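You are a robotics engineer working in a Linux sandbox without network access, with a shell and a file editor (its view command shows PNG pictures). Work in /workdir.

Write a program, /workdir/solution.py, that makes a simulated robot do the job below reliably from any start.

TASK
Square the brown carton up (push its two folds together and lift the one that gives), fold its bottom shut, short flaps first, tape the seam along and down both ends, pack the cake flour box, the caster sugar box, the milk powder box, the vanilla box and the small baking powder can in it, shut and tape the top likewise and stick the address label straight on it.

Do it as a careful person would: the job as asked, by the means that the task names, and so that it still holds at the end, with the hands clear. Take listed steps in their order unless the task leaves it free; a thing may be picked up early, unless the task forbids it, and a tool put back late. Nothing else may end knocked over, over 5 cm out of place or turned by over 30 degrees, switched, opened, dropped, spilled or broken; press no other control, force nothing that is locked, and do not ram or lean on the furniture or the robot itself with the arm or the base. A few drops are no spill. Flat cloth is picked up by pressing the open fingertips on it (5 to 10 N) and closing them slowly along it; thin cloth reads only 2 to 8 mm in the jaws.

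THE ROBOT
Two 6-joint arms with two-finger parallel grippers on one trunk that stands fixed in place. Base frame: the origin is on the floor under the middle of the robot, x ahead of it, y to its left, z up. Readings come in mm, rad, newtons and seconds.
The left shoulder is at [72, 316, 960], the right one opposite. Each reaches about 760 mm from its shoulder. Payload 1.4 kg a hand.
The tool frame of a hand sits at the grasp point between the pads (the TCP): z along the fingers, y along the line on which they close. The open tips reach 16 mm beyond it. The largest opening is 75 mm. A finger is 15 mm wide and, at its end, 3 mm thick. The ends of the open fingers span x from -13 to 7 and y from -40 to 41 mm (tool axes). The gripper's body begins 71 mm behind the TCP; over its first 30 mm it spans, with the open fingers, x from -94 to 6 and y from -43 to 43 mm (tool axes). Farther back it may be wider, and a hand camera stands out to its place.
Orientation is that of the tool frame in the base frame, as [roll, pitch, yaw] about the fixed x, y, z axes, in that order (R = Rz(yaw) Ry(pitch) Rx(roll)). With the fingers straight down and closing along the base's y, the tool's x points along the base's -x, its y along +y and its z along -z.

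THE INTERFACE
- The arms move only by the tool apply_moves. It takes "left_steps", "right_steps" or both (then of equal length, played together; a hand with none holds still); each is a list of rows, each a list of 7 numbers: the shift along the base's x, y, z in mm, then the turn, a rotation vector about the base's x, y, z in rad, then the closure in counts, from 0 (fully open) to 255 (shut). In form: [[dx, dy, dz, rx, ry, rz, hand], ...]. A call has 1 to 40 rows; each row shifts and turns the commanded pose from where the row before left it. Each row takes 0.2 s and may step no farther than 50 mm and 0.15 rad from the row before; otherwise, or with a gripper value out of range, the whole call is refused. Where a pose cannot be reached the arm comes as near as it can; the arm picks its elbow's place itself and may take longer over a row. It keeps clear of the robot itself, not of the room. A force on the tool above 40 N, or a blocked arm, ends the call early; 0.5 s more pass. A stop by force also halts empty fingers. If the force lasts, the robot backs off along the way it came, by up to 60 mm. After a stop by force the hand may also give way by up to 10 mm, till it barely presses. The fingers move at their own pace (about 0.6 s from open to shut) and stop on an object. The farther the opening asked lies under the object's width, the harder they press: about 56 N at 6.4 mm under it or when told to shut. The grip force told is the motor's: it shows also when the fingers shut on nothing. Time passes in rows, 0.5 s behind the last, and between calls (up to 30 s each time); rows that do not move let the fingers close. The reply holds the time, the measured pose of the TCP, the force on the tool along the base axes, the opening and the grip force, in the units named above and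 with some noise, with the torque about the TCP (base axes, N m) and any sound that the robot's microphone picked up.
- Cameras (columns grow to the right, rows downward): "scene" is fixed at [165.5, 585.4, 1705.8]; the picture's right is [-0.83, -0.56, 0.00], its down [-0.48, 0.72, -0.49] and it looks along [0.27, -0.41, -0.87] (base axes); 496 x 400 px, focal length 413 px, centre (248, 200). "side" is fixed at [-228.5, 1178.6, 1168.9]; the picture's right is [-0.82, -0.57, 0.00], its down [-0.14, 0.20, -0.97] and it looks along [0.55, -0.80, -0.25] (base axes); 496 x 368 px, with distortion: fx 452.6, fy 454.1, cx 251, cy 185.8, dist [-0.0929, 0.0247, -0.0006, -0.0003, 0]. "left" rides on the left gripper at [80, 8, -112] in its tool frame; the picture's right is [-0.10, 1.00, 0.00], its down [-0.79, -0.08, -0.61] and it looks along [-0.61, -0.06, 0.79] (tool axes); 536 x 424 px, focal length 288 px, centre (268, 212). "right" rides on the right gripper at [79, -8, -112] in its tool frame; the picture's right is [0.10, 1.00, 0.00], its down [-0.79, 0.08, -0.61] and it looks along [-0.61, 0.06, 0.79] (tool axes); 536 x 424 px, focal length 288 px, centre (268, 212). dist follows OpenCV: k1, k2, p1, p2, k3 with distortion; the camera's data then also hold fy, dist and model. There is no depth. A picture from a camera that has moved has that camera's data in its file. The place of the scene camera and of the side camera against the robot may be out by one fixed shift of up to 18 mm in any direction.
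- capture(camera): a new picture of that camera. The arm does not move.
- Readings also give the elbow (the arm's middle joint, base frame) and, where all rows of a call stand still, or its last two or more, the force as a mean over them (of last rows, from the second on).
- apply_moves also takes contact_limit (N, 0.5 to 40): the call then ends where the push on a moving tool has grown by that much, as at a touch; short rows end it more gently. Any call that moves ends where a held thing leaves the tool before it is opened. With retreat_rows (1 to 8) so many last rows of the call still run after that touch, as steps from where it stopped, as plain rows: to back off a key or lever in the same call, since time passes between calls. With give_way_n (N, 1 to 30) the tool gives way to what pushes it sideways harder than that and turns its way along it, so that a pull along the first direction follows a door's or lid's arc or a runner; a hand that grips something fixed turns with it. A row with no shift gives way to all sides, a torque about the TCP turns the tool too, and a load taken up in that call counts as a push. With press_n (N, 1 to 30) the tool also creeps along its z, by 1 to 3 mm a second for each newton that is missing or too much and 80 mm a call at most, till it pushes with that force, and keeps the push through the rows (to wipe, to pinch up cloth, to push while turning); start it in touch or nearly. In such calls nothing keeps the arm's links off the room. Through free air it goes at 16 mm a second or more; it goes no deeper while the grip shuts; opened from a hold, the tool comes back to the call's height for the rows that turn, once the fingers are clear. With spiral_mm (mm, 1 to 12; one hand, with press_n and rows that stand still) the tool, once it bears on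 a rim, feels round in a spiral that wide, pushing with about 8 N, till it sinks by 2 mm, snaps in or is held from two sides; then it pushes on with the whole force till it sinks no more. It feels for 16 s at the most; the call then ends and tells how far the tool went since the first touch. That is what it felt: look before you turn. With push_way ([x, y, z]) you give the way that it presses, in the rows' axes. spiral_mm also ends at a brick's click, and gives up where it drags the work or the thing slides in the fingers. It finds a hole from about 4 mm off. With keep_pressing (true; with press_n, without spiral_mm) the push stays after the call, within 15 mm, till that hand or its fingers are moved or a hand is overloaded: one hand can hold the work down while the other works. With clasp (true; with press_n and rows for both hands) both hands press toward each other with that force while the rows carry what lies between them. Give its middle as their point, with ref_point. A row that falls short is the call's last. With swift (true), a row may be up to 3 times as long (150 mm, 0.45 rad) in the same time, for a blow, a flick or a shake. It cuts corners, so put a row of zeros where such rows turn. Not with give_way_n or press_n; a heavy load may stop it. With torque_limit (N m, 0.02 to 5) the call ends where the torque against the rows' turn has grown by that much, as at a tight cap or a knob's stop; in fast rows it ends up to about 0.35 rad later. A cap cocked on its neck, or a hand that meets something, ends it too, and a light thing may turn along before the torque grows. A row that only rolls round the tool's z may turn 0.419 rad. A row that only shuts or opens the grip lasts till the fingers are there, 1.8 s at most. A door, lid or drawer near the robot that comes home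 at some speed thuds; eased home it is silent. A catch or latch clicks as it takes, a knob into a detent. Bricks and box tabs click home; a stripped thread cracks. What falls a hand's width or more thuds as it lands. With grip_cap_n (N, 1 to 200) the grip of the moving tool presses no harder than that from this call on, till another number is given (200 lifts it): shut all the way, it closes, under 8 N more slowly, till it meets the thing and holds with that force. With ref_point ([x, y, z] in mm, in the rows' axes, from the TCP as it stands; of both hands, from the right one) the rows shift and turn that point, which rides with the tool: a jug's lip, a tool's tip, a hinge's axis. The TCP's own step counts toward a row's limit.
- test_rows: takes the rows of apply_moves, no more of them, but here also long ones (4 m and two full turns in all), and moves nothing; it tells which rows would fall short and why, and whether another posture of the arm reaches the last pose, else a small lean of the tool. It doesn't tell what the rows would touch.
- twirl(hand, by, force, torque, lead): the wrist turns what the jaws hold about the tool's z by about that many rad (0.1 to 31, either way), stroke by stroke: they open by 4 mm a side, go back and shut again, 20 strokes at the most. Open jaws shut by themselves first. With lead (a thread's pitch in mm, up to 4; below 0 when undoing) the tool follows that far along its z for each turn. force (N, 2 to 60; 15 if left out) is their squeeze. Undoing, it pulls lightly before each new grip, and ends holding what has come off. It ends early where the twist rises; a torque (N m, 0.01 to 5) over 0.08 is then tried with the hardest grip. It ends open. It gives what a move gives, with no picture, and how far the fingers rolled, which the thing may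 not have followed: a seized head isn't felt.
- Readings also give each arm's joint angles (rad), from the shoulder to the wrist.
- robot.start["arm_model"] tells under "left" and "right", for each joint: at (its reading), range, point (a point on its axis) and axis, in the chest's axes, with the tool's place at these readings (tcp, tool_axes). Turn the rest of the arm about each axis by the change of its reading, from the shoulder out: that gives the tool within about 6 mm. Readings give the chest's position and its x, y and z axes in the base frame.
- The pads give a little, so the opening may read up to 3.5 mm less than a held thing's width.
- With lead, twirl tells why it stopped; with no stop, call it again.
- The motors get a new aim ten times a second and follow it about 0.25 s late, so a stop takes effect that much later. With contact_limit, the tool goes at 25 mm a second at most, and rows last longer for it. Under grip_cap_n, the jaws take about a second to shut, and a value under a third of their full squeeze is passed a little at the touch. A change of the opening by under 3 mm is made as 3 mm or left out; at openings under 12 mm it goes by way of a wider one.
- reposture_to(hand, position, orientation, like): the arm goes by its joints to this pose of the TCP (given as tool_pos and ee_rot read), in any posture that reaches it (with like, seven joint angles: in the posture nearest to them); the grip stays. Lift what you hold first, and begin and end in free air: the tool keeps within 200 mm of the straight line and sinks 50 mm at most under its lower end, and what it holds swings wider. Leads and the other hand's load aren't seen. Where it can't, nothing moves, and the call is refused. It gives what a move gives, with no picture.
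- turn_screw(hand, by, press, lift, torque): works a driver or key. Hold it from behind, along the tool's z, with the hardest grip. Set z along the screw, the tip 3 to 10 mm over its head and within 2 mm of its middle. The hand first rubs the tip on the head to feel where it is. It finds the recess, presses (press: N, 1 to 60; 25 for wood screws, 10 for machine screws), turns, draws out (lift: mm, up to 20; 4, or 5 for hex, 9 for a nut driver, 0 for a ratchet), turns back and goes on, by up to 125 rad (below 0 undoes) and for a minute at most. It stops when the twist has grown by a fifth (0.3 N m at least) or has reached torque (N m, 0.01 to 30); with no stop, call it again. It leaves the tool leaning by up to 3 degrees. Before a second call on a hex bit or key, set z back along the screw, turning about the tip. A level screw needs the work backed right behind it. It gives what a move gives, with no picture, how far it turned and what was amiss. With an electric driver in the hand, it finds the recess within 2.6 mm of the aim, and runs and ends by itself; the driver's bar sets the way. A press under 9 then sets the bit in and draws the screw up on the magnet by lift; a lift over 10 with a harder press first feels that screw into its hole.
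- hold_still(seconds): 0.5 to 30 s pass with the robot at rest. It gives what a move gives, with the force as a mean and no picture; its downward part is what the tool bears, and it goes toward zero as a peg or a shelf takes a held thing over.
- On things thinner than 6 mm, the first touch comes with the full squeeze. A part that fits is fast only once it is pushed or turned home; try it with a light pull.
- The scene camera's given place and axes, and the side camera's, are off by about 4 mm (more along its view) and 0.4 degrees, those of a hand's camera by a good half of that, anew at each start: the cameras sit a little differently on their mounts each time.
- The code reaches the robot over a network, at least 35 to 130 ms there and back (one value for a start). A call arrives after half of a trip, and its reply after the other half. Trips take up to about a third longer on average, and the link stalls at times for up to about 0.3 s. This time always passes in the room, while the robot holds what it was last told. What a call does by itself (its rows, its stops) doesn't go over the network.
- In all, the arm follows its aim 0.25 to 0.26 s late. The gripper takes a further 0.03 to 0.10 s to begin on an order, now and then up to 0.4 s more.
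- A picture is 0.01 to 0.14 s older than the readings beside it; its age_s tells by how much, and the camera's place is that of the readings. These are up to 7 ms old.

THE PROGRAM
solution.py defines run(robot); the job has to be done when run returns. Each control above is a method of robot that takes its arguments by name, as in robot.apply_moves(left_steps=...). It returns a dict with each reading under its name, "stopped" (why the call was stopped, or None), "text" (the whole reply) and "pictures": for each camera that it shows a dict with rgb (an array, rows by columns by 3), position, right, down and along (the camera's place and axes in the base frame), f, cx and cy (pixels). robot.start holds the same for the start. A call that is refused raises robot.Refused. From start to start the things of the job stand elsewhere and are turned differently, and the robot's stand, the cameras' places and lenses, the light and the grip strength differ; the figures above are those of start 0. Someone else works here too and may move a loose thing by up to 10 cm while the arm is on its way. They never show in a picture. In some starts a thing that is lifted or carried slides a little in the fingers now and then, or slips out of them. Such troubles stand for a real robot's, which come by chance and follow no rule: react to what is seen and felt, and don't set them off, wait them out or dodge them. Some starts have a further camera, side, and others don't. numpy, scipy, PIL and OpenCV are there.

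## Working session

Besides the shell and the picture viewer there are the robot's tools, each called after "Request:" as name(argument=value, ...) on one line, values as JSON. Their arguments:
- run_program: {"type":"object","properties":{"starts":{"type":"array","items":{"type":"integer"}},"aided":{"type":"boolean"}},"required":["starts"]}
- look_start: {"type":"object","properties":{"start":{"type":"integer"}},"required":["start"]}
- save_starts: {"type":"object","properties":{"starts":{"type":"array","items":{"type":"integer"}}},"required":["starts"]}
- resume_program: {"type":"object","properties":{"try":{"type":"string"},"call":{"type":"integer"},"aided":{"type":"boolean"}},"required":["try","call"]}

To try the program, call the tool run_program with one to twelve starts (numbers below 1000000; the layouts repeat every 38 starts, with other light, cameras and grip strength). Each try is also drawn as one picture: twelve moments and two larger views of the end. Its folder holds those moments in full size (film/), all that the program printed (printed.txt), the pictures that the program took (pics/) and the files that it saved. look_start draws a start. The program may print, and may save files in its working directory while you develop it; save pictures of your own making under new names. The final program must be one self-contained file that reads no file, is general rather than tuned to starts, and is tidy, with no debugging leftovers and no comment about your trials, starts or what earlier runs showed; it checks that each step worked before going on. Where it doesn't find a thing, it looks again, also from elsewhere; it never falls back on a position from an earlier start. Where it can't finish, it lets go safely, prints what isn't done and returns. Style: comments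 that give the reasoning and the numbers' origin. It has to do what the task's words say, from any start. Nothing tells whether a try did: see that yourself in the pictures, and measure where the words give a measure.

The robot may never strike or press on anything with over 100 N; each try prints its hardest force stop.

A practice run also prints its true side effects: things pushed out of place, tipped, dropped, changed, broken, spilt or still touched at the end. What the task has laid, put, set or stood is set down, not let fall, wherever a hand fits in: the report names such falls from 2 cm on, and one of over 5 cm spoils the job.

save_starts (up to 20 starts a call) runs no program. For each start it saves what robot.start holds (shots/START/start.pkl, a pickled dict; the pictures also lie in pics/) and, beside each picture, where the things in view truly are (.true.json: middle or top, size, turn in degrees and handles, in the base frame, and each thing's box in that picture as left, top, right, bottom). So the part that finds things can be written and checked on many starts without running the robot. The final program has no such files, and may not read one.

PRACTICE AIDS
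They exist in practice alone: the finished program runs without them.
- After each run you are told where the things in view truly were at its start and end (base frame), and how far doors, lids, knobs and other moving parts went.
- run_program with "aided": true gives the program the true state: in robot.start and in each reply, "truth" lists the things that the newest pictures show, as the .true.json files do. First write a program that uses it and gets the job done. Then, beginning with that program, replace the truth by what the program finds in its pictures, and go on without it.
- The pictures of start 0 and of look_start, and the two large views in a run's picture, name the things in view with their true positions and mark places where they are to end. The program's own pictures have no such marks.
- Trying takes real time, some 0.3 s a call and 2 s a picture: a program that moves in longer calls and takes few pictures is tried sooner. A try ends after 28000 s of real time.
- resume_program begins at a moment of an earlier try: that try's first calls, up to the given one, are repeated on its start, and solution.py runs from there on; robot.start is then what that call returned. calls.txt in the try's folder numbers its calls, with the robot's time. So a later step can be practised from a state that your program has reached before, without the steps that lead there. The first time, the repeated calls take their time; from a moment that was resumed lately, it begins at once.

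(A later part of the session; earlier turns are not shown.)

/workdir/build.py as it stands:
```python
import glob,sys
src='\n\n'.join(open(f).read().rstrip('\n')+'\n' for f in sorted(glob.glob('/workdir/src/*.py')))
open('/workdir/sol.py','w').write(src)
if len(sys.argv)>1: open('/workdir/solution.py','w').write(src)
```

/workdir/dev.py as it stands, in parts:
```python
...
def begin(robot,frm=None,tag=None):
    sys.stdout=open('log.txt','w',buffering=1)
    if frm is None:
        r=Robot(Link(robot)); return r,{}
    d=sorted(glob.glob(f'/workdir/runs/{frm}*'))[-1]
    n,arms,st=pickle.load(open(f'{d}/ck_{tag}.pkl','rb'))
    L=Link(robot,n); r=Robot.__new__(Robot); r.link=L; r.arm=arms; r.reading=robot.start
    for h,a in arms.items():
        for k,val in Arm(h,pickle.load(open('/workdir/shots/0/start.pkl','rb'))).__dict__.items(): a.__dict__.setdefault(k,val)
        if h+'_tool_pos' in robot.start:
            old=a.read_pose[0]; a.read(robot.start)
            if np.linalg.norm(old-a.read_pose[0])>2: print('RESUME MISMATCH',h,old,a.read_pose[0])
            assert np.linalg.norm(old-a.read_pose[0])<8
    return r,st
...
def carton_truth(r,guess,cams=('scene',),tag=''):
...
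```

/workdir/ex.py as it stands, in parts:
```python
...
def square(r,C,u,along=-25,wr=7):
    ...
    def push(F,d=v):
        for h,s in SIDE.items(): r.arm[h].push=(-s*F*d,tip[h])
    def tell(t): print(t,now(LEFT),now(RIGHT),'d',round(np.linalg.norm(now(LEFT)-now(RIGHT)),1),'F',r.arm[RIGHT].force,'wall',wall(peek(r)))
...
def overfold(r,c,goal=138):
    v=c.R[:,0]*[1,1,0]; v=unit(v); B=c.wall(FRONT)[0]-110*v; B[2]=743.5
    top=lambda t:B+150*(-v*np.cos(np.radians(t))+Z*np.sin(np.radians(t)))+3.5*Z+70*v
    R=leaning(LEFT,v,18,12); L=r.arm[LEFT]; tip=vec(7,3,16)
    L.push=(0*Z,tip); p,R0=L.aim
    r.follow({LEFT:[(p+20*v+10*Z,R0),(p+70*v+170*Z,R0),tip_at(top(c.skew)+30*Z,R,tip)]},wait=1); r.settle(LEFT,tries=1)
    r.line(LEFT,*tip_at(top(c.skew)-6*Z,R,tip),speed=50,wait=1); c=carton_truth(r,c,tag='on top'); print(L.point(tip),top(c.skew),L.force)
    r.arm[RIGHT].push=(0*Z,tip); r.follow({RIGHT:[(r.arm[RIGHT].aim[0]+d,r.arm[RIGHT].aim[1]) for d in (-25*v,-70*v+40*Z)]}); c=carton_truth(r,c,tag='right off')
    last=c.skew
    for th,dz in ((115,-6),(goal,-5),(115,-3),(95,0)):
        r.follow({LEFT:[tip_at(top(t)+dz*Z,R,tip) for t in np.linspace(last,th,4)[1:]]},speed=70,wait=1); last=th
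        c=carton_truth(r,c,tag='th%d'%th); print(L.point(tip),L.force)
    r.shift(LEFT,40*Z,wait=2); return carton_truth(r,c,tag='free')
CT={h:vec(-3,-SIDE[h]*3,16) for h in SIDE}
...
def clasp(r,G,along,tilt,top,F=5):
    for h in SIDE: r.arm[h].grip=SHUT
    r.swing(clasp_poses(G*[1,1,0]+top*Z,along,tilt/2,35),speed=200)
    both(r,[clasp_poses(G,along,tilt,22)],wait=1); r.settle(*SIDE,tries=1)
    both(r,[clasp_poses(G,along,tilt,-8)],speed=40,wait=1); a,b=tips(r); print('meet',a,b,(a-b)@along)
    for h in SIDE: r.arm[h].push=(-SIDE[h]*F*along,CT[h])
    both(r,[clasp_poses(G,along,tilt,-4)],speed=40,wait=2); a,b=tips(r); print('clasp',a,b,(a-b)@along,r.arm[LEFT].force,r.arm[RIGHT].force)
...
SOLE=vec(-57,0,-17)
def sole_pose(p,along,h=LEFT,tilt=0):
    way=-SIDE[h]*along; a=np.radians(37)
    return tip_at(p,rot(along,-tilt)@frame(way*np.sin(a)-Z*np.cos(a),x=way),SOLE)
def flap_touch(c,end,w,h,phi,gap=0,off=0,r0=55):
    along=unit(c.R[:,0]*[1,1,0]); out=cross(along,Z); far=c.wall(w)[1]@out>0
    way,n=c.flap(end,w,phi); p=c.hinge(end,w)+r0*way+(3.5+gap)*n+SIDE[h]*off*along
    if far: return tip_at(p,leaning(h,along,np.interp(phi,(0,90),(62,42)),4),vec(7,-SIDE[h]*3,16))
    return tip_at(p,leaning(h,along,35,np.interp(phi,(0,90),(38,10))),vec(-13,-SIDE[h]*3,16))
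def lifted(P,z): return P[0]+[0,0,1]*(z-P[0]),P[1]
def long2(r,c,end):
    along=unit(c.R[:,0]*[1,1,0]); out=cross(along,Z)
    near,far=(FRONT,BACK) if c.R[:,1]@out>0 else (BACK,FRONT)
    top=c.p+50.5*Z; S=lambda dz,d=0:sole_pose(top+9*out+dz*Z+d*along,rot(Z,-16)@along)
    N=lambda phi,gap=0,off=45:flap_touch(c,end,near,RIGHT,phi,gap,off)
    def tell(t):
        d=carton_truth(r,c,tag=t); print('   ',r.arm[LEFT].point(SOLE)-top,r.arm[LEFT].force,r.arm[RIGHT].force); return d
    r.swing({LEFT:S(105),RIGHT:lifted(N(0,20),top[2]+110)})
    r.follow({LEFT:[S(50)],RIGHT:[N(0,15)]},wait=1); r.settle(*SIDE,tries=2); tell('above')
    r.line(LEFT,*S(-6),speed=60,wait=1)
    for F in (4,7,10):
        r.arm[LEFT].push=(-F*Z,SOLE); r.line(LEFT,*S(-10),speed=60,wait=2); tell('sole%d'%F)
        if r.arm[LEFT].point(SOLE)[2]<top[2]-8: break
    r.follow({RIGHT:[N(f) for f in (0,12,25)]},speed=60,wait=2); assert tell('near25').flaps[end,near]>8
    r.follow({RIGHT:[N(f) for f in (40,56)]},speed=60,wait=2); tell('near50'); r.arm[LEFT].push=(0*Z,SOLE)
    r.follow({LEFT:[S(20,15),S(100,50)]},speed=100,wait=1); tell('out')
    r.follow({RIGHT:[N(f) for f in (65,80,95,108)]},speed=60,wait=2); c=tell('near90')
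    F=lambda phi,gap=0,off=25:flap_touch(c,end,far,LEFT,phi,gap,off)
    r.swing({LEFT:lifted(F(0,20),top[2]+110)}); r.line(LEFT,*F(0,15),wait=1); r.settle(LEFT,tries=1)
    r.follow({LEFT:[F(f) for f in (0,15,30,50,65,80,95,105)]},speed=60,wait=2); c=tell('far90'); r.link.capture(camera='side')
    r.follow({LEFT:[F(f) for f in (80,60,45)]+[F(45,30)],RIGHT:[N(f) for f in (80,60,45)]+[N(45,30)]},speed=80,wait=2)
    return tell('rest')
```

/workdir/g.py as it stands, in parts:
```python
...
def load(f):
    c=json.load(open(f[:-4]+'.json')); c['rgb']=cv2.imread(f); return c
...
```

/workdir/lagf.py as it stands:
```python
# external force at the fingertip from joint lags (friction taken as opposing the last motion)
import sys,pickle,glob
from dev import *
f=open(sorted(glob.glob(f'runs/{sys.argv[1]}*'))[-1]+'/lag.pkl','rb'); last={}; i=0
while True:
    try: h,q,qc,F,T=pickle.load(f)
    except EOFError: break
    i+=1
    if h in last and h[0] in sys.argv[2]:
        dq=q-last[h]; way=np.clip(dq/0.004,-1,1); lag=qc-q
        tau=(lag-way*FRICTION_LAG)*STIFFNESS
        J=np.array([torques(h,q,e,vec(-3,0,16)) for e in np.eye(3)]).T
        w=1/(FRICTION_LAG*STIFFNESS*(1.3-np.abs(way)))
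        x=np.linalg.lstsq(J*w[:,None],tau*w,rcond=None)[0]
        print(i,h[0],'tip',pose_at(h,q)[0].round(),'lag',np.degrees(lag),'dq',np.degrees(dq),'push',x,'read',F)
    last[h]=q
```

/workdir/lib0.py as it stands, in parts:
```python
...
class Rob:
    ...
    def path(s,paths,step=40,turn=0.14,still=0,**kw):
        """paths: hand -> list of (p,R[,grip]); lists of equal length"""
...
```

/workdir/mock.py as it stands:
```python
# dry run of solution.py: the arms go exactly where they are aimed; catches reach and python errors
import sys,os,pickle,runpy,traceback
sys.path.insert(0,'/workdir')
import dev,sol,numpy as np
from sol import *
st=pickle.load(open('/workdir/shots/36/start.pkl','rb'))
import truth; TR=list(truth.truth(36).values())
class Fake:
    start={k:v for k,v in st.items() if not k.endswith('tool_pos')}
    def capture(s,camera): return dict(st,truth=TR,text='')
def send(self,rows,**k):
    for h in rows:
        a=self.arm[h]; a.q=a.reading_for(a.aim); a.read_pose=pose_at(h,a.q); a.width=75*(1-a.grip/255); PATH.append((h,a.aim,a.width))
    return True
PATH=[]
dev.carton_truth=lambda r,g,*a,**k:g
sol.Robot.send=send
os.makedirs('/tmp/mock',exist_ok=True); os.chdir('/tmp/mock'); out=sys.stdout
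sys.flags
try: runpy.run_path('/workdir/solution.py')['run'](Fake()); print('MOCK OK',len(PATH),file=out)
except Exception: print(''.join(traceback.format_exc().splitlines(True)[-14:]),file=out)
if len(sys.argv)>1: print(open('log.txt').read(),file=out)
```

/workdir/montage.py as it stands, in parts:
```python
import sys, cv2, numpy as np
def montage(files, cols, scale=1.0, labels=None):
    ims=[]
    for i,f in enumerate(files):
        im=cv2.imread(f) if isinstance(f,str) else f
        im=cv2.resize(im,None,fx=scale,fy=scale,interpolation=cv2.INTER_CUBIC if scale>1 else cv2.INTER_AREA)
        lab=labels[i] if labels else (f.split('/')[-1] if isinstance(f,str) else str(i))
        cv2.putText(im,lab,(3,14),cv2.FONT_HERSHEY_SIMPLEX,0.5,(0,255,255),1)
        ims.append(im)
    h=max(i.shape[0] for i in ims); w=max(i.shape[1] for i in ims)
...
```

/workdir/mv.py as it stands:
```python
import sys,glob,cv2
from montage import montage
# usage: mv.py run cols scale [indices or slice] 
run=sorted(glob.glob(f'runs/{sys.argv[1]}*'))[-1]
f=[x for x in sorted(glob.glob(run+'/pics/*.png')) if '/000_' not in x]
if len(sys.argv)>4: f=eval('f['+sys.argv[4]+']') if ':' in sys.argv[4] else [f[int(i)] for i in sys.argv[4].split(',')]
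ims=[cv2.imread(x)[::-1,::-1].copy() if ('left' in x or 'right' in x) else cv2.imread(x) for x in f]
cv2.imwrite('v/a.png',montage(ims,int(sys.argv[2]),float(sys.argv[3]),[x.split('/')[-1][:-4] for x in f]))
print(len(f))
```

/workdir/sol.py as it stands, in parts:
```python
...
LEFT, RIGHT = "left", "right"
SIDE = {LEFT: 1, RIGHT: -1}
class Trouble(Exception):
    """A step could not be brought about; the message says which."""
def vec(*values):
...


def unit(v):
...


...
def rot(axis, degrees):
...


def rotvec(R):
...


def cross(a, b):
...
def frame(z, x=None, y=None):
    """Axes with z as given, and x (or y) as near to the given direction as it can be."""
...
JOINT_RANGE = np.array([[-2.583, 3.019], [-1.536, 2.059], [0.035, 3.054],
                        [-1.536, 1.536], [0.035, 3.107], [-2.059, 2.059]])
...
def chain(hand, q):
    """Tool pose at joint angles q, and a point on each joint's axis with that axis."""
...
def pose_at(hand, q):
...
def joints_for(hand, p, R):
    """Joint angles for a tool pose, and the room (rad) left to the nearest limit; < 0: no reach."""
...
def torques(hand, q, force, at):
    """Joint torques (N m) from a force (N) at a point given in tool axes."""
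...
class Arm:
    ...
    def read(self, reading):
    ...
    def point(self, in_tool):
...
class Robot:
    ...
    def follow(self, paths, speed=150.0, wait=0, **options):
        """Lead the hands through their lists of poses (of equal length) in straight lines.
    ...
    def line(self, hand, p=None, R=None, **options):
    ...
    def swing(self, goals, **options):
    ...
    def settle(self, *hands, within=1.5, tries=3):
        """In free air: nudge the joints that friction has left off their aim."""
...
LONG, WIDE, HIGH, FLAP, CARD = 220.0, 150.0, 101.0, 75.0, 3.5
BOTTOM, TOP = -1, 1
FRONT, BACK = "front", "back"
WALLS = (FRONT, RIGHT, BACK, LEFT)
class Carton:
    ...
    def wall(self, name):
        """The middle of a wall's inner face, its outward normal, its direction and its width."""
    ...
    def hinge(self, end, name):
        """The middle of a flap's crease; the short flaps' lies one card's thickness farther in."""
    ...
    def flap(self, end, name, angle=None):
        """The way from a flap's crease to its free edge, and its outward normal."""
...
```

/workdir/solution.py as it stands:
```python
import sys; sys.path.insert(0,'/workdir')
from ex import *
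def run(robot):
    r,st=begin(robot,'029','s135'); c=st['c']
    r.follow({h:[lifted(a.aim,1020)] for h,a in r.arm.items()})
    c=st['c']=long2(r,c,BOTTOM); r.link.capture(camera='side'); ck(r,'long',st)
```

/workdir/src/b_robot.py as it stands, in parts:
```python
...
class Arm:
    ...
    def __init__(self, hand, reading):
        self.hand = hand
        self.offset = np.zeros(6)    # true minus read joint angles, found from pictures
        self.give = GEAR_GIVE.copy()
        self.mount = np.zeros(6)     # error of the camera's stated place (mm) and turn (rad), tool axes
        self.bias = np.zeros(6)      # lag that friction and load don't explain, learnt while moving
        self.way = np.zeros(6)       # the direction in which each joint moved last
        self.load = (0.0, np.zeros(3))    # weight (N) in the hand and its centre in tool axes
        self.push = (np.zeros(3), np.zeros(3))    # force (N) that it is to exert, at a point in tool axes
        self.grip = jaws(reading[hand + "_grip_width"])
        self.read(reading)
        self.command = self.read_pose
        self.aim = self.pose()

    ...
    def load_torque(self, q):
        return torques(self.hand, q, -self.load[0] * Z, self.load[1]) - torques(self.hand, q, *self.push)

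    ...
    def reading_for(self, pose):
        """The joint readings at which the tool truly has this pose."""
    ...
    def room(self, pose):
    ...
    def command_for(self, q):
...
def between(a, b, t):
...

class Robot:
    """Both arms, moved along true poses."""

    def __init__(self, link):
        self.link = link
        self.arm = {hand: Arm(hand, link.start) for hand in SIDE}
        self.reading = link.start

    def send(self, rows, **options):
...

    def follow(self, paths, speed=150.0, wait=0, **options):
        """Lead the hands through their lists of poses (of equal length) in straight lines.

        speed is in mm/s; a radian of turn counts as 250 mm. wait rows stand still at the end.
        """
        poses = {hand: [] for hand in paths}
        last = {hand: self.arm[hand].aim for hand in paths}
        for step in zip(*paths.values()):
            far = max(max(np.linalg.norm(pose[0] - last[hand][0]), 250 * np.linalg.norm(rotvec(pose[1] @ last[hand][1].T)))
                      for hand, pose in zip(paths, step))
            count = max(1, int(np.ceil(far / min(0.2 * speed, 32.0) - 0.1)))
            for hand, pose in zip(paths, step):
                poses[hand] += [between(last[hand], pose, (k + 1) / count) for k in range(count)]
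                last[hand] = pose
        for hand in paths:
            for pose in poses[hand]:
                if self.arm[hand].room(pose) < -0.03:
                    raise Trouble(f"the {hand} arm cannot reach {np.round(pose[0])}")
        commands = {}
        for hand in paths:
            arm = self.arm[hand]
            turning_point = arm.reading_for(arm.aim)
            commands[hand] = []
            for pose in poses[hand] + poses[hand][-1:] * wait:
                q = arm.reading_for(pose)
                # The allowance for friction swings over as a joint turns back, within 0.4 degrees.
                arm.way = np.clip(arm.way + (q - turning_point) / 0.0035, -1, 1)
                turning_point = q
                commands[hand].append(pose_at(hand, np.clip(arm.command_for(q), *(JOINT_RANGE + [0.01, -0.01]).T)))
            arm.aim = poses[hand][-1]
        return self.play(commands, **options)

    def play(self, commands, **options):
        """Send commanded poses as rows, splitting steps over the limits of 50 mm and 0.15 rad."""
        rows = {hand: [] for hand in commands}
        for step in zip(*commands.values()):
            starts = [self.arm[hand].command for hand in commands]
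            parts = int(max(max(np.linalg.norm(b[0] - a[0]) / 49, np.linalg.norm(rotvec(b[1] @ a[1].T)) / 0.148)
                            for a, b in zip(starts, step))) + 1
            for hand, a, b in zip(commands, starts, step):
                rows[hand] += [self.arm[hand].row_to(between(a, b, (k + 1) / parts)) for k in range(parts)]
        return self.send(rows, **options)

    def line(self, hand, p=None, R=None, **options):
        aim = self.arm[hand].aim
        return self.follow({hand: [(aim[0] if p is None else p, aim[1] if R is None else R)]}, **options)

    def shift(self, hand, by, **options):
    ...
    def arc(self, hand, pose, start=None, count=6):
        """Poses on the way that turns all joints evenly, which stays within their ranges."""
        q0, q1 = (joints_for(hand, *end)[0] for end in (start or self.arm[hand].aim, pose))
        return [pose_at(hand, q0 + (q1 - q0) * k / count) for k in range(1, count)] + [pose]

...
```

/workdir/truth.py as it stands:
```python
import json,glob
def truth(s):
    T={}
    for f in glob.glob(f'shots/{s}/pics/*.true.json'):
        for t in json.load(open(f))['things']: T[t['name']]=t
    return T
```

```bash
cd /workdir
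cat > geo.py <<'E'
# offline clearance model: convex parts with sample points
import numpy as np,cv2,itertools
from scipy.spatial import ConvexHull
from sol import *
class Part:
    def __init__(s,name,V,step=9):
        s.name=name; V=np.array(V,float); H=ConvexHull(V); s.V=V; s.F=H.simplices; s.E=np.unique(H.equations.round(5),axis=0); P=[]
        for a,b,c in V[H.simplices]:
            n=int(max(np.linalg.norm(b-a),np.linalg.norm(c-a),np.linalg.norm(c-b))/step)+1
            P+=[a+(b-a)*i/n+(c-a)*j/n for i in range(n+1) for j in range(n+1-i)]
        P=np.array(P); s.P=P[np.unique((P/(step*.6)).round(),axis=0,return_index=True)[1]]; s.P=np.vstack([s.P,V])
    def at(s,p,R,name=None):
        o=Part.__new__(Part); o.name=name or s.name; o.V=s.V@R.T+p; o.P=s.P@R.T+p; o.F=s.F; n=s.E[:,:3]@R.T; o.E=np.c_[n,s.E[:,3]-n@p]
        o.c=(o.V.max(0)+o.V.min(0))/2; o.r=np.linalg.norm(o.V-o.c,axis=1).max(); return o
    def dist(s,P): return (P@s.E[:,:3].T+s.E[:,3]).max(1).min()
def box(name,x,y,z,step=9): return Part(name,list(itertools.product(x,y,z)),step)
def cyl(name,c,r,z,n=12,step=12): return Part(name,[(c[0]+r*np.cos(a),c[1]+r*np.sin(a),h) for a in np.arange(n)*2*np.pi/n for h in z],step)
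FING={s:Part('finger',[(x,s*y,16) for x in (-13,7) for y in (0,3)]+[(x,s*y,z) for x in (-103,7) for y in (0,25) for z in (-52,-64)],6) for s in (1,-1)}
BODY=[box('rail',(-98,4),(-43,43),(-85,-64)),box('block',(-94,-72),(-18,18),(-110,-85)),cyl('motor',(-44,0),29,(-85,-192)),box('bracket',(-14,70),(-5,5),(-127,-118)),box('camera',(66,98),(-22,22),(-140,-106))]
J5=cyl('j5',(0,0),30,(-88,-28)); J4=cyl('j4',(0,0),30,(-34,34)); FORE=cyl('fore',(0,0),28,(0,252),8,25); UPPER=cyl('upper',(0,0),36,(0,264),8,25)
def hand(h,pose,w=0,arm=True):
    p,R=pose; o=[FING[s].at(p+s*w/2*R[:,1],R) for s in (1,-1)]+[b.at(p,R) for b in BODY]
    if arm:
        q=joints_for(h,p,R)[0]; _,_,P,A=chain(h,q); normal=-SIDE[h]*A[4]
        o+=[J5.at(P[4],frame(normal,y=A[1])),J4.at(P[3]-40*normal,frame(A[1],x=normal)),FORE.at(P[2],frame(P[3]-P[2],y=A[1])),UPPER.at(P[1],frame(P[2]-P[1],y=A[1]))]
    for a in o: a.name=h[0]+'.'+a.name
    return o
GUN=[box('handle',(-153,-28),(-28,-6),(-14,14)),cyl('roll',(34,7.5),55,(-26,32),16),cyl('roller',(141,-50),12.5,(-26,26),12,6),Part('plate',[(a,b,c) for a,b in ((-28,-28),(-28,-6),(150,-55),(140,-20),(60,30)) for c in (-29,-26)]),box('blade',(120,135),(-27,-23),(-26,26),6)]
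def gun(o,Rg): return [g.at(o,Rg,'g.'+g.name) for g in GUN]
WALL={LONG:box('w',(-110,110),(0,3.5),(-50.5,50.5),14),WIDE:box('w',(-75,75),(0,3.5),(-50.5,47),14)}
FL={LONG:box('f',(-109,109),(0,3.5),(0,75),10),WIDE:box('f',(-71.5,71.5),(0,3.5),(0,75),10)}
def carton(c):
    o=[]
    for w in WALLS:
        p,n,d,L=c.wall(w); o.append(WALL[L].at(p,frame(c.R[:,2],y=n),'c.'+w))
        for e in (BOTTOM,TOP):
            way,m=c.flap(e,w); o.append(FL[L].at(c.hinge(e,w),frame(way,y=m),'c.%s%s'%('t' if e>0 else 'b',w[0])))
    return o
TABLE=box('table',(200,900),(-800,800),(700,740),2000).at(0*Z,np.eye(3)); BEAM=box('beam',(-100,168),(-420,420),(798,863),2000).at(0*Z,np.eye(3)); MAST=cyl('mast',(0,0),30,(860,1700),8,2000).at(0*Z,np.eye(3))
def gaps(A,B,below=15):
    o={}
    for a in A:
        for b in B:
            if np.linalg.norm(a.c-b.c)-a.r-b.r>below: continue
            d=b.dist(a.P)
            if d<below and len(b.P)>60: d=min(max(d,-50),max(a.dist(b.P),d-6))
            if d<below: o[a.name+'|'+b.name]=min(round(d),o.get(a.name+'|'+b.name,99))
    return dict(sorted(o.items(),key=lambda t:t[1]))
def draw(parts,look,az,el,scale=1.2,size=(520,520),label=''):
    d=-(rot(Z,az)@rot(Y,-el)@X); r=unit(cross(d,Z)) if el<89 else rot(Z,az)@Y; dn=cross(d,r); M=np.array([r,dn,d]); T=[]
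    col={'l':(200,120,90),'r':(90,170,90),'c':(90,150,200),'g':(40,90,240)}
    for p in parts:
        V=(p.V-look)@M.T
        for f in p.F:
            t=V[f]; n=cross(t[1]-t[0],t[2]-t[0]); n/=np.linalg.norm(n)+1e-9
            T.append((t,np.array(col.get(p.name[0] if p.name[1:2]=='.' else '',(170,170,170)))*(.45+.55*abs(n@unit([.3,.5,.8])))))
    im=np.full((size[1],size[0],3),255,np.uint8); zb=np.full(im.shape[:2],1e9)
    for t,c in T:
        u=t[:,:2]*scale+np.array(size)/2; lo=np.maximum(u.min(0).astype(int),0); hi=np.minimum(u.max(0).astype(int)+2,size)
        A=np.c_[u,np.ones(3)]
        if (hi<=lo).any() or abs(np.linalg.det(A))<1e-3: continue
        gx,gy=np.meshgrid(np.arange(lo[0],hi[0]),np.arange(lo[1],hi[1])); w=np.stack([gx,gy,np.ones_like(gx)],-1)@np.linalg.inv(A); z=w@t[:,2]
        s=(slice(lo[1],hi[1]),slice(lo[0],hi[0])); m=(w.min(-1)>=-1e-6)&(z<zb[s]); zb[s][m]=z[m]; im[s][m]=c
    cv2.putText(im,label,(5,18),0,.55,(0,0,0)); return im
def sheet(ims,cols):
    ims=ims+[ims[0]*0]*(-len(ims)%cols); cv2.imwrite('/workdir/v/a.png',np.vstack([np.hstack(ims[i:i+cols]) for i in range(0,len(ims),cols)]))
E
cat > /tmp/t.py <<'E'
import sys; sys.path.insert(0,'/workdir')
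from ex import *
import geo
_,arms,st=pickle.load(open('runs/029_start36/ck_s135.pkl','rb')); c=st['c']
along=unit(c.R[:,0]*[1,1,0]); out=cross(along,Z); top=c.p+50.5*Z
c.flaps[BOTTOM,LEFT]=c.flaps[BOTTOM,RIGHT]=93
ims=[]
for name,S,w,phis in (('old',sole_pose(top+9*out-9*Z,rot(Z,-16)@along),FRONT,(11,24,45)),('new',sole_pose(top-18*out-9*Z,rot(Z,-13)@along,LEFT,10),BACK,(0,30,45,55))):
    L=geo.hand(LEFT,S); print(name,joints_for(LEFT,*S)[1])
    for phi in phis:
        d=copy.deepcopy(c); d.flaps[BOTTOM,w]=phi; C=geo.carton(d); P=flap_touch(d,BOTTOM,w,RIGHT,phi,0,45); Rr=geo.hand(RIGHT,P)
        print(phi,geo.gaps(L,C,10),geo.gaps(L,Rr,25),geo.gaps(Rr,C,8),joints_for(RIGHT,*P)[1])
    ims+=[geo.draw(L+Rr+C,top+40*Z,az,el,1.0) for az,el in ((96,0),(6,10),(180,90))]
geo.sheet(ims,3)
E
python3 /tmp/t.py
```

```text
old 0.1139410297994683
11 {'l.finger|c.bl': -6, 'l.finger|c.br': -2, 'l.rail|c.bb': 4, 'l.rail|c.bl': 5, 'l.rail|c.back': 8} {'l.camera|r.finger': 2, 'l.camera|r.rail': 14} {'r.finger|c.bf': -4} 0.8300451515008249
24 {'l.finger|c.bl': -6, 'l.finger|c.br': -2, 'l.rail|c.bb': 4, 'l.rail|c.bl': 5, 'l.rail|c.bf': 6, 'l.rail|c.back': 8} {'l.camera|r.finger': -3, 'l.camera|r.rail': 3, 'l.bracket|r.finger': 19, 'l.camera|r.block': 25} {'r.finger|c.bf': -4} 0.9121874529310516
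45 {'l.finger|c.bl': -6, 'l.rail|c.bf': -6, 'l.finger|c.br': -2, 'l.finger|c.bf': 0, 'l.rail|c.bb': 4, 'l.rail|c.bl': 5, 'l.rail|c.back': 8, 'l.motor|c.bf': 8} {'l.camera|r.rail': -11, 'l.camera|r.finger': 2, 'l.finger|r.finger': 13, 'l.bracket|r.rail': 13, 'l.camera|r.block': 13, 'l.camera|r.motor': 19} {'r.finger|c.bf': -2} 1.032514647200141
new -0.0016924487003846522
0 {'l.finger|c.bl': -7, 'l.finger|c.br': -3, 'l.rail|c.bl': -2, 'l.rail|c.bf': 0} {} {'r.finger|c.bb': -1} 0.5121118719886669
30 {'l.finger|c.bl': -7, 'l.finger|c.br': -3, 'l.rail|c.bl': -2, 'l.rail|c.bf': 0} {} {'r.finger|c.bb': -2} 0.6335692349162543
45 {'l.finger|c.bl': -7, 'l.finger|c.br': -3, 'l.rail|c.bl': -2, 'l.rail|c.bb': -1, 'l.rail|c.bf': 0} {} {'r.finger|c.bb': -2} 0.6947681122390142
55 {'l.rail|c.bb': -8, 'l.finger|c.bl': -7, 'l.finger|c.br': -3, 'l.rail|c.bl': -2, 'l.rail|c.bf': 0, 'l.block|c.bb': 4, 'l.motor|c.bb': 8, 'l.finger|c.bb': 9} {} {'r.finger|c.bb': -2} 0.7354850982963272
```

View /workdir/v/a.png

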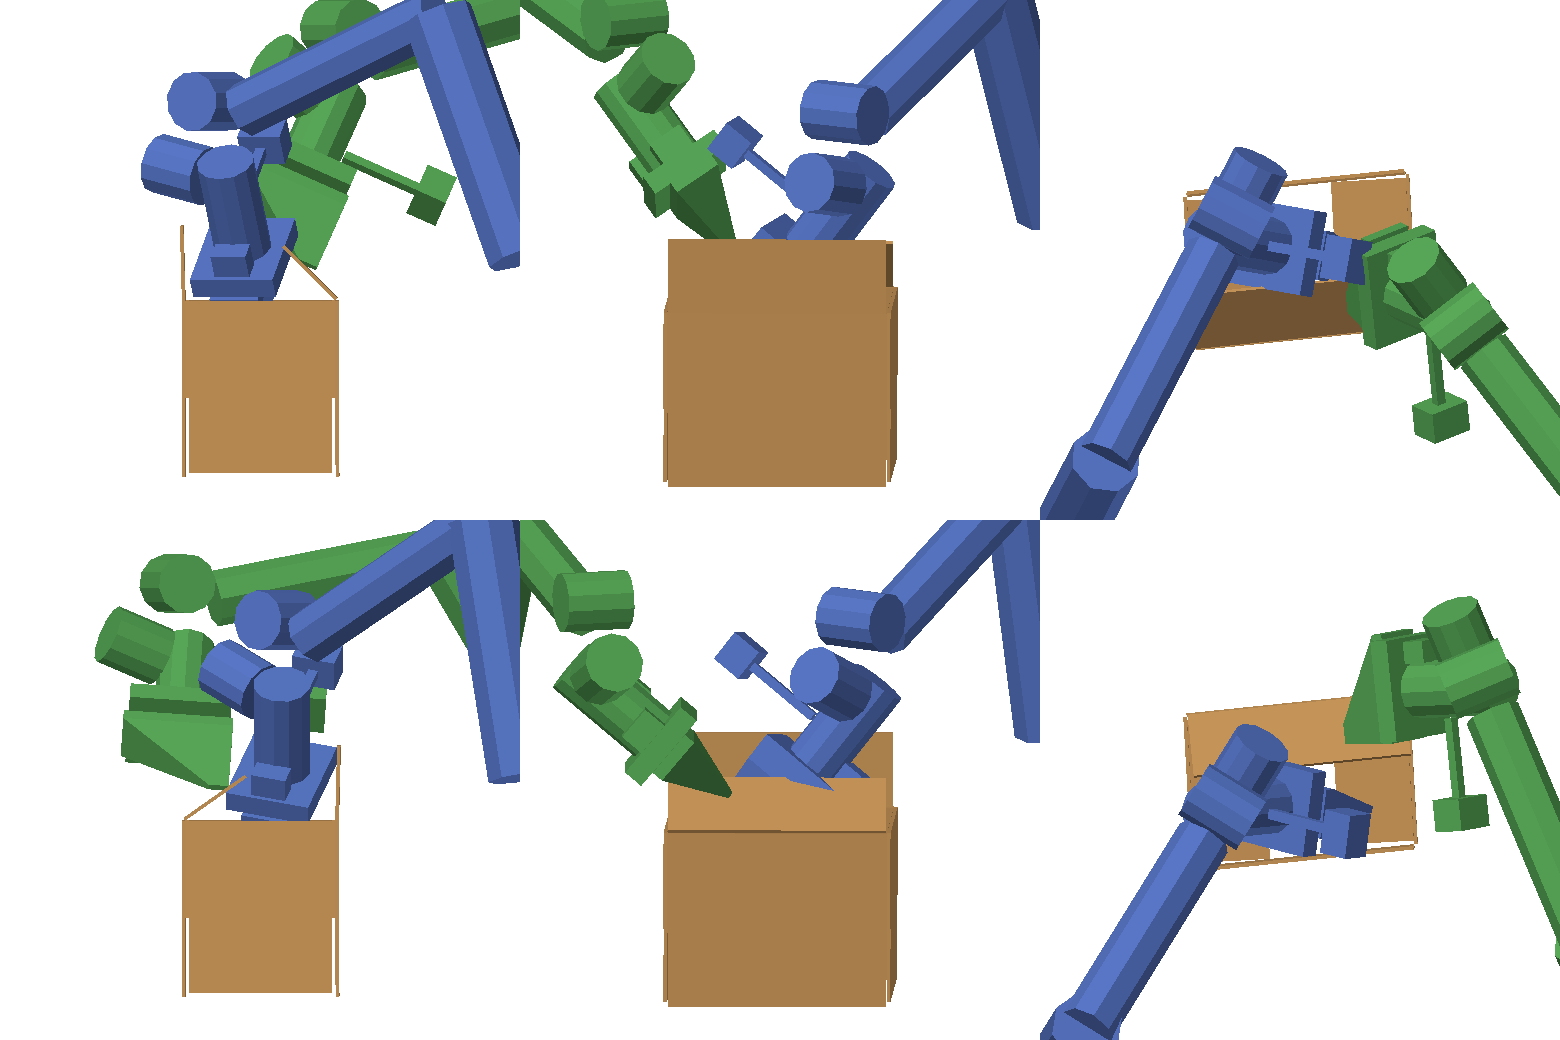

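```bash
cd /workdir; python3 - <<'E'
s=open('ex.py').read()
i=s.index('def long2')
s=s[:i]+'''def long2(r,c,end):
    along=unit(c.R[:,0]*[1,1,0]); out=cross(along,Z)
    near,far=(FRONT,BACK) if c.R[:,1]@out>0 else (BACK,FRONT)
    top=c.p+50.5*Z; S=lambda dz,d=0:sole_pose(top-17*out+dz*Z+d*along,rot(Z,-15)@along,LEFT,5)
    F=lambda phi,gap=0,off=35:flap_touch(c,end,far,RIGHT,phi,gap,off)
    def tell(t):
        d=carton_truth(r,c,tag=t); print('   ',r.arm[LEFT].point(SOLE)-top,r.arm[LEFT].force,r.arm[RIGHT].force); return d
    r.swing({LEFT:S(105),RIGHT:lifted(F(0,20,60),top[2]+100)})
    r.follow({LEFT:[S(50)],RIGHT:[F(0,15)]},wait=1); r.settle(*SIDE,tries=2)
    r.line(LEFT,*S(-6),speed=60,wait=1)
    for f in (4,7,10):
        r.arm[LEFT].push=(-f*Z,SOLE); r.line(LEFT,*S(-10),speed=60,wait=2); tell('sole%d'%f)
        if r.arm[LEFT].point(SOLE)[2]<top[2]-8: break
    r.follow({RIGHT:[F(f) for f in (0,12,25)]},speed=60,wait=2); assert tell('far25').flaps[end,far]>8
    r.follow({RIGHT:[F(f) for f in (40,56)]},speed=60,wait=2); tell('far56'); r.arm[LEFT].push=(0*Z,SOLE)
    r.follow({LEFT:[S(20,15),S(60,40),S(105,80)],RIGHT:[F(f) for f in (62,70,80)]},speed=80,wait=1); tell('out')
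    r.follow({RIGHT:[F(f) for f in (95,108)]},speed=60,wait=2); c=tell('far90'); assert c.flaps[end,far]>70
    N=lambda phi,gap=0,off=25:flap_touch(c,end,near,LEFT,phi,gap,off)
    r.swing({LEFT:lifted(N(0,20,40),top[2]+105)}); r.line(LEFT,*N(0,15),wait=1); r.settle(LEFT,tries=1)
    r.follow({LEFT:[N(f) for f in (0,15,30,50)]},speed=60,wait=2); tell('near50')
    r.follow({LEFT:[N(f) for f in (65,80,95,105)]},speed=60,wait=2); c=tell('near90'); r.link.capture(camera='side')
    r.follow({LEFT:[N(f) for f in (80,60,45)]+[N(45,30)],RIGHT:[F(f) for f in (80,60,45)]+[F(45,30)]},speed=80,wait=2)
    return tell('rest')
'''
open('ex.py','w').write(s)
E
python3 -O mock.py
```

```text
MOCK OK 21
```

Request:
resume_program(try="029_start36", call=107, aided=true)

```text
start 36: the program crashed; ended at 138 s after 10 calls; force stops 0; side effects: kit carton right bottom is still touched; kit carton left bottom is still touched; kit carton back bottom is still touched; picture: runs/033_start36/film.png
truly, at the start (base frame, mm): brown carton middle [423.0, 95.0, 742.0], turned -88.0 degrees; cake flour box middle [457.0, 333.0, 764.0], turned -170.0 degrees; brown carton inside top [379.0, 94.0, 818.0], turned -88.0 degrees; caster sugar box middle [442.0, 417.0, 761.0], turned -170.0 degrees; milk powder box middle [472.0, 500.0, 759.0], turned -170.0 degrees; vanilla box middle [455.0, 566.0, 758.0], turned -170.0 degrees; small baking powder can middle [365.0, 514.0, 764.0], turned -170.0 degrees; address label middle [393.0, -417.0, 823.0], turned -88.0 degrees; brown carton back bottom flap middle [338.0, -57.0, 751.0], turned to 0.0 degrees (shut 90.0, open 0.0); brown carton front bottom flap middle [334.0, 92.0, 742.0], turned to 0.0 degrees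 (shut 90.0, open 0.0); brown carton left bottom flap middle [337.0, 128.0, 748.0], turned to 0.0 degrees (shut 90.0, open 0.0); brown carton back wall middle [427.0, -55.0, 751.0], turned to 178.0 degrees (shut 90.0, open 0.0); brown carton left wall middle [422.0, 130.0, 748.0], turned to 2.0 degrees (shut 90.0, open 0.0); brown carton back top flap middle [516.0, -53.0, 751.0], turned to 0.0 degrees (shut 90.0, open 0.0); brown carton front top flap middle [512.0, 97.0, 742.0], turned to 0.0 degrees (shut 90.0, open 0.0); brown carton left top flap middle [507.0, 132.0, 748.0], turned to 0.0 degrees (shut 90.0, open 0.0)
truly, at the end (base frame, mm): brown carton middle [300.0, 54.0, 866.0], turned -85.0 degrees; cake flour box middle [457.0, 333.0, 764.0], turned -170.0 degrees; caster sugar box middle [442.0, 417.0, 761.0], turned -170.0 degrees; milk powder box middle [472.0, 500.0, 759.0], turned -170.0 degrees; vanilla box middle [455.0, 566.0, 758.0], turned -170.0 degrees; small baking powder can middle [365.0, 514.0, 764.0], turned -170.0 degrees; address label middle [393.0, -417.0, 823.0], turned -88.0 degrees; brown carton right bottom flap middle [384.0, -15.0, 911.0], turned to 95.3 degrees (shut 90.0, open 0.0); brown carton back bottom flap middle [448.0, 61.0, 958.0], turned to 6.7 degrees (shut 90.0, open 0.0); brown carton right wall middle [387.0, -53.0, 868.0], turned to 87.4 degrees (shut 90.0, open 0.0); brown carton front bottom flap middle [298.0, 54.0, 955.0], turned to -1.5 degrees (shut 90.0, open 0.0); brown carton back wall middle [454.0, 62.0, 869.0], turned to 92.6 degrees (shut 90.0, open 0.0); brown carton left bottom flap middle [368.0, 131.0, 911.0], turned to 95.1 degrees (shut 90.0, open 0.0); brown carton right top flap middle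 [389.0, -53.0, 783.0], turned to -0.0 degrees (shut 90.0, open 0.0); brown carton front top flap middle [304.0, 55.0, 778.0], turned to 2.6 degrees (shut 90.0, open 0.0); brown carton left wall middle [367.0, 170.0, 868.0], turned to 87.4 degrees (shut 90.0, open 0.0)
truly, parts that move: brown carton back bottom flap turns from 90 (shut) to 0 (open) degrees: 0 at the start, -1.5 to 6.7 on the way, 6.7 at the end; brown carton front bottom flap turns from 90 (shut) to 0 (open) degrees: 0 at the start, -1.5 to 0 on the way, -1.5 at the end; brown carton left bottom flap turns from 90 (shut) to 0 (open) degrees: 0 at the start, 0 to 95.1 on the way, 95.1 at the end; brown carton back wall turns from 90 (shut) to 0 (open) degrees: 178 at the start, 92.6 to 178 on the way, 92.6 at the end; brown carton left wall turns from 90 (shut) to 0 (open) degrees: 2 at the start, 2 to 87.4 on the way, 87.4 at the end; brown carton back top flap turns from 90 (shut) to 0 (open) degrees: 0 at the start, 0 to 0.9 on the way, 0.9 at the end; brown carton front top flap turns from 90 (shut) to 0 (open) degrees: 0 at the start, -0.2 to 2.6 on the way, 2.6 at the end; brown carton left top flap turns from 90 (shut) to 0 (open) degrees: 0 at the start, 0 to 0 on the way, 0 at the end
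Traceback (most recent call last):
  File "solution.py", line 6, in run
    c=st['c']=long2(r,c,BOTTOM); r.link.capture(camera='side'); ck(r,'long',st)
              ~~~~~^^^^^^^^^^^^
  File "/workdir/ex.py", line 148, in long2
    r.follow({RIGHT:[F(f) for f in (0,12,25)]},speed=60,wait=2); assert tell('far25').flaps[end,far]>8
                                                                        ^^^^^^^^^^^^^^^^^^^^^^^^^^^^^^
AssertionError
```

```bash
cd /workdir; cat runs/033_start36/log.txt; python3 mv.py 033 4 0.8
```

```text
sole4 #115 p [366.5  48.9 866.3] along az 96 el -0 top pitch -90 skew 87.4 br=95 bf=-2 bl=94 res 0.5/6
    [-16.3  -6.9  -9.8] [ 0.1 -0.1  5. ] [ 4.5  1.1 -0.4]
far25 #117 p [360.8  47.  867.9] along az 95 el -0 top pitch -89 skew 87.4 br=95 bb=7 bf=-2 bl=95 tf=3 res 0.5/6
    [-22.5  -8.  -10.4] [-1.9  0.5  5.3] [7.9 1.5 1. ]
2
```

View /workdir/v/a.png

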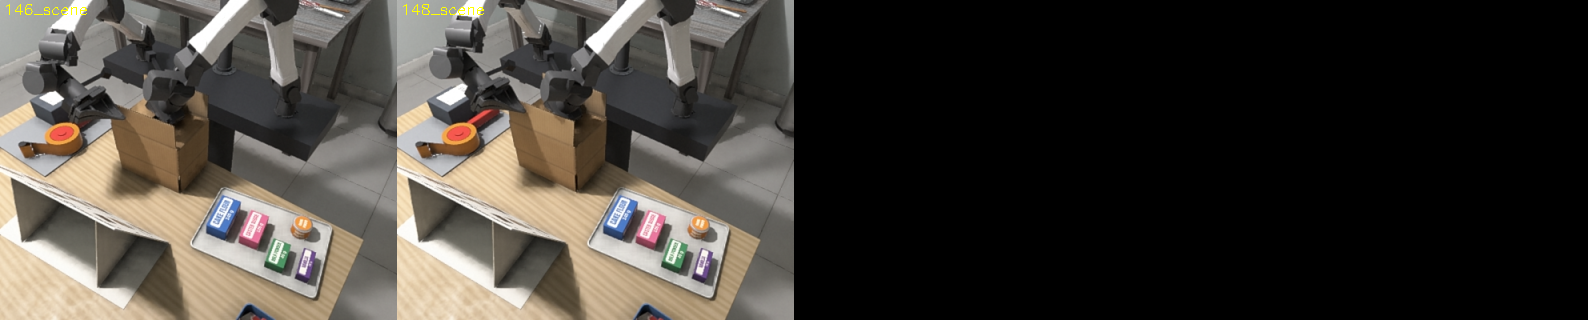

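```bash
cd /workdir
python3 - <<'E'
s=open('src/b_robot.py').read()
old=s[s.index('    def follow(self'):s.index('    def play(self')]
new='''    def follow(self, paths, speed=150.0, wait=0, **options):
        """Lead the hands through their lists of poses (of equal length) in straight lines.

        A pose may have a third item: the force that the hand is to exert there. speed is in mm/s;
        a radian of turn counts as 250 mm. wait rows stand still at the end.
        """
        poses = {hand: [] for hand in paths}
        last = {hand: (*self.arm[hand].aim, self.arm[hand].push) for hand in paths}
        for step in zip(*paths.values()):
            far = max(distance(pose, last[hand]) for hand, pose in zip(paths, step))
            count = max(1, int(np.ceil(far / min(0.2 * speed, 32.0) - 0.1)))
            for hand, pose in zip(paths, step):
                before, push = last[hand][2], pose[2] if len(pose) > 2 else last[hand][2]
                poses[hand] += [(*between(last[hand], pose, t), before + (push - before) * t)
                                for t in np.arange(1, count + 1) / count]
                last[hand] = (*pose[:2], push)
        for hand in paths:
            for pose in poses[hand]:
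                if self.arm[hand].room(pose[:2]) < -0.03:
                    raise Trouble(f"the {hand} arm cannot reach {np.round(pose[0])}")
        commands = {}
        for hand in paths:
            arm = self.arm[hand]
            turning_point = arm.reading_for(arm.aim)
            commands[hand] = []
            for p, R, push in poses[hand] + poses[hand][-1:] * wait:
                arm.aim, arm.push = (p, R), push
                q = arm.reading_for(arm.aim)
                # The allowance for friction swings over as a joint turns back, within 0.4 degrees.
                arm.way = np.clip(arm.way + (q - turning_point) / 0.0035, -1, 1)
                turning_point = q
                commands[hand].append(pose_at(hand, np.clip(arm.command_for(q), *(JOINT_RANGE + [0.01, -0.01]).T)))
        return self.play(commands, **options)

'''
s=s.replace(old,new)
s=s.replace("""        self.push = (np.zeros(3), np.zeros(3))    # force (N) that it is to exert, at a point in tool axes
""","""        self.push = np.zeros(3)      # force (N) that it is to exert
        self.touch = vec(-3, 0, 16)  # the point, in tool axes, with which it does so
""")
s=s.replace("torques(self.hand, q, *self.push)","torques(self.hand, q, self.push, self.touch)")
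s=s.replace('''class Robot:''','''def distance(a, b):
    return max(np.linalg.norm(a[0] - b[0]), 250 * np.linalg.norm(rotvec(a[1] @ b[1].T)))


class Robot:''')
s=s.replace('''    def line(self, hand, p=None, R=None, **options):
        aim = self.arm[hand].aim
        return self.follow({hand: [(aim[0] if p is None else p, aim[1] if R is None else R)]}, **options)
''','''    def line(self, hand, p=None, R=None, push=None, **options):
        arm = self.arm[hand]
        pose = [now if new is None else new for new, now in zip((p, R, push), (*arm.aim, arm.push))]
        return self.follow({hand: [pose]}, **options)
''')
s=s.replace("q0, q1 = (joints_for(hand, *end)[0] for","q0, q1 = (joints_for(hand, *end[:2])[0] for")
open('src/b_robot.py','w').write(s)
s=open('dev.py').read()
s=s.replace("        if h+'_tool_pos' in robot.start:","        if isinstance(a.push,tuple): a.push,a.touch=a.push\n        if h+'_tool_pos' in robot.start:")
open('dev.py','w').write(s)
s=open('ex.py').read()
s=s.replace("for h,s in SIDE.items(): r.arm[h].push=(-s*F*d,tip[h])","for h,s in SIDE.items(): r.arm[h].push,r.arm[h].touch=-s*F*d,tip[h]")
s=s.replace("L.push=(0*Z,tip)","L.push=0*Z").replace("r.arm[RIGHT].push=(0*Z,tip)","r.arm[RIGHT].push=0*Z").replace("r.arm[h].push=(-SIDE[h]*F*along,CT[h])","r.arm[h].push=-SIDE[h]*F*along")
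i=s.index('def long2')
s=s[:i]+'''def pushed(c,end,w,h,phi,off,N=4,T=2.5):
    way,n=c.flap(end,w,min(phi,90)); return (*flap_touch(c,end,w,h,phi,0,off,np.interp(phi,(0,60),(62,52))),-N*n-T*way*np.cos(np.radians(min(phi,90))))
def long2(r,c,end):
    along=unit(c.R[:,0]*[1,1,0]); out=cross(along,Z)
    near,far=(FRONT,BACK) if c.R[:,1]@out>0 else (BACK,FRONT)
    top=c.p+50.5*Z; S=lambda dz,d=0:sole_pose(top-15*out+dz*Z+(d+4)*along,rot(Z,-15)@along,LEFT,5)
    F=lambda phi,gap=0,off=35:flap_touch(c,end,far,RIGHT,phi,gap,off,62)
    PF=lambda phi,N=4:pushed(c,end,far,RIGHT,phi,35,N)
    def tell(t):
        d=carton_truth(r,c,tag=t); print('   ',r.arm[LEFT].point(SOLE)-top,r.arm[LEFT].force,r.arm[RIGHT].force,'err',*[a.pose()[0]-a.aim[0] for a in r.arm.values()]); return d
    r.swing({LEFT:S(105),RIGHT:lifted(F(0,20,60),top[2]+100)})
    r.follow({LEFT:[S(50)],RIGHT:[F(0,15)]},wait=1); r.settle(*SIDE,tries=2)
    r.line(LEFT,*S(-6),speed=60,wait=1); r.arm[LEFT].touch=SOLE
    r.line(LEFT,*S(-12),-5*Z,speed=60,wait=2); tell('sole')
    hold=(*S(-12),-5*Z+2*out)
    r.follow({RIGHT:[F(0),PF(12),PF(25)],LEFT:[S(-12),hold,hold]},speed=60,wait=2); assert tell('far25').flaps[end,far]>8
    r.follow({RIGHT:[PF(f) for f in (38,50)]},speed=60,wait=2); tell('far50')
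    r.follow({LEFT:[(*S(10,10),0*Z),S(60,40),S(105,80)],RIGHT:[PF(f) for f in (54,64,75)]},speed=80,wait=1); tell('out')
    r.follow({RIGHT:[PF(85),PF(94,9)]},speed=60,wait=2); c=tell('far90'); assert c.flaps[end,far]>70
    r.arm[LEFT].touch=vec(-3,0,16)
    N=lambda phi,gap=0,off=25:flap_touch(c,end,near,LEFT,phi,gap,off,62)
    PN=lambda phi,N=4:pushed(c,end,near,LEFT,phi,25,N)
    r.swing({LEFT:lifted(N(0,20,40),top[2]+105)}); r.line(LEFT,*N(0,15),wait=1); r.settle(LEFT,tries=1)
    r.follow({LEFT:[N(0)]+[PN(f) for f in (12,30,50)]},speed=60,wait=2); tell('near50')
    r.follow({LEFT:[PN(f) for f in (65,80,94)]},speed=60,wait=2); c=tell('near90'); r.link.capture(camera='side')
    r.follow({LEFT:[PN(80,2),PN(60,1),(*N(45),0*Z),N(45,30)],RIGHT:[PF(80,2),PF(60,1),(*F(45),0*Z),F(45,30)]},speed=80,wait=2)
    return tell('rest')
'''
open('ex.py','w').write(s)
E
python3 build.py; python3 -O mock.py
```

```text
MOCK OK 22
```

Request:
resume_program(try="029_start36", call=107, aided=true)

```text
start 36: the program crashed; ended at 138 s after 10 calls; force stops 0; side effects: kit carton back bottom is still touched; kit carton right bottom is still touched; kit carton left bottom is still touched; picture: runs/034_start36/film.png
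truly, at the start (base frame, mm): brown carton middle [423.0, 95.0, 742.0], turned -88.0 degrees; cake flour box middle [457.0, 333.0, 764.0], turned -170.0 degrees; brown carton inside top [379.0, 94.0, 818.0], turned -88.0 degrees; caster sugar box middle [442.0, 417.0, 761.0], turned -170.0 degrees; milk powder box middle [472.0, 500.0, 759.0], turned -170.0 degrees; vanilla box middle [455.0, 566.0, 758.0], turned -170.0 degrees; small baking powder can middle [365.0, 514.0, 764.0], turned -170.0 degrees; address label middle [393.0, -417.0, 823.0], turned -88.0 degrees; brown carton back bottom flap middle [338.0, -57.0, 751.0], turned to 0.0 degrees (shut 90.0, open 0.0); brown carton front bottom flap middle [334.0, 92.0, 742.0], turned to 0.0 degrees (shut 90.0, open 0.0); brown carton left bottom flap middle [337.0, 128.0, 748.0], turned to 0.0 degrees (shut 90.0, open 0.0); brown carton back wall middle [427.0, -55.0, 751.0], turned to 178.0 degrees (shut 90.0, open 0.0); brown carton left wall middle [422.0, 130.0, 748.0], turned to 2.0 degrees (shut 90.0, open 0.0); brown carton back top flap middle [516.0, -53.0, 751.0], turned to 0.0 degrees (shut 90.0, open 0.0); brown carton front top flap middle [512.0, 97.0, 742.0], turned to 0.0 degrees (shut 90.0, open 0.0); brown carton left top flap middle [507.0, 132.0, 748.0], turned to 0.0 degrees (shut 90.0, open 0.0)
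truly, at the end (base frame, mm): brown carton middle [291.0, 58.0, 866.0], turned -89.0 degrees; cake flour box middle [457.0, 333.0, 764.0], turned -170.0 degrees; caster sugar box middle [442.0, 417.0, 761.0], turned -170.0 degrees; milk powder box middle [472.0, 500.0, 759.0], turned -170.0 degrees; vanilla box middle [455.0, 566.0, 758.0], turned -170.0 degrees; small baking powder can middle [365.0, 514.0, 764.0], turned -170.0 degrees; address label middle [393.0, -417.0, 823.0], turned -88.0 degrees; brown carton right bottom flap middle [370.0, -19.0, 904.0], turned to 103.8 degrees (shut 90.0, open 0.0); brown carton back bottom flap middle [441.0, 54.0, 955.0], turned to 5.3 degrees (shut 90.0, open 0.0); brown carton right wall middle [369.0, -56.0, 866.0], turned to 87.4 degrees (shut 90.0, open 0.0); brown carton front bottom flap middle [290.0, 58.0, 955.0], turned to -1.4 degrees (shut 90.0, open 0.0); brown carton back wall middle [444.0, 54.0, 866.0], turned to 92.6 degrees (shut 90.0, open 0.0); brown carton left bottom flap middle [365.0, 130.0, 907.0], turned to 99.7 degrees (shut 90.0, open 0.0); brown carton right top flap middle [369.0, -56.0, 782.0], turned to -0.0 degrees (shut 90.0, open 0.0); brown carton front top flap middle [292.0, 58.0, 778.0], turned to 2.6 degrees (shut 90.0, open 0.0); brown carton back top flap middle [444.0, 54.0, 778.0], turned to -0.1 degrees (shut 90.0, open 0.0)
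truly, parts that move: brown carton back bottom flap turns from 90 (shut) to 0 (open) degrees: 0 at the start, -1.5 to 5.3 on the way, 5.3 at the end; brown carton front bottom flap turns from 90 (shut) to 0 (open) degrees: 0 at the start, -1.5 to 0 on the way, -1.4 at the end; brown carton left bottom flap turns from 90 (shut) to 0 (open) degrees: 0 at the start, 0 to 99.7 on the way, 99.7 at the end; brown carton back wall turns from 90 (shut) to 0 (open) degrees: 178 at the start, 92.6 to 178 on the way, 92.6 at the end; brown carton left wall turns from 90 (shut) to 0 (open) degrees: 2 at the start, 2 to 87.4 on the way, 87.4 at the end; brown carton back top flap turns from 90 (shut) to 0 (open) degrees: 0 at the start, -0.1 to 0.9 on the way, -0.1 at the end; brown carton front top flap turns from 90 (shut) to 0 (open) degrees: 0 at the start, -0.2 to 2.6 on the way, 2.6 at the end; brown carton left top flap turns from 90 (shut) to 0 (open) degrees: 0 at the start, 0 to 0 on the way, 0 at the end
Traceback (most recent call last):
  File "solution.py", line 6, in run
    c=st['c']=long2(r,c,BOTTOM); r.link.capture(camera='side'); ck(r,'long',st)
              ~~~~~^^^^^^^^^^^^
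  File "/workdir/ex.py", line 150, in long2
    r.follow({RIGHT:[F(0),PF(12),PF(25)],LEFT:[S(-12),hold,hold]},speed=60,wait=2); assert tell('far25').flaps[end,far]>8
                                                                                           ^^^^^^^^^^^^^^^^^^^^^^^^^^^^^^
AssertionError
```

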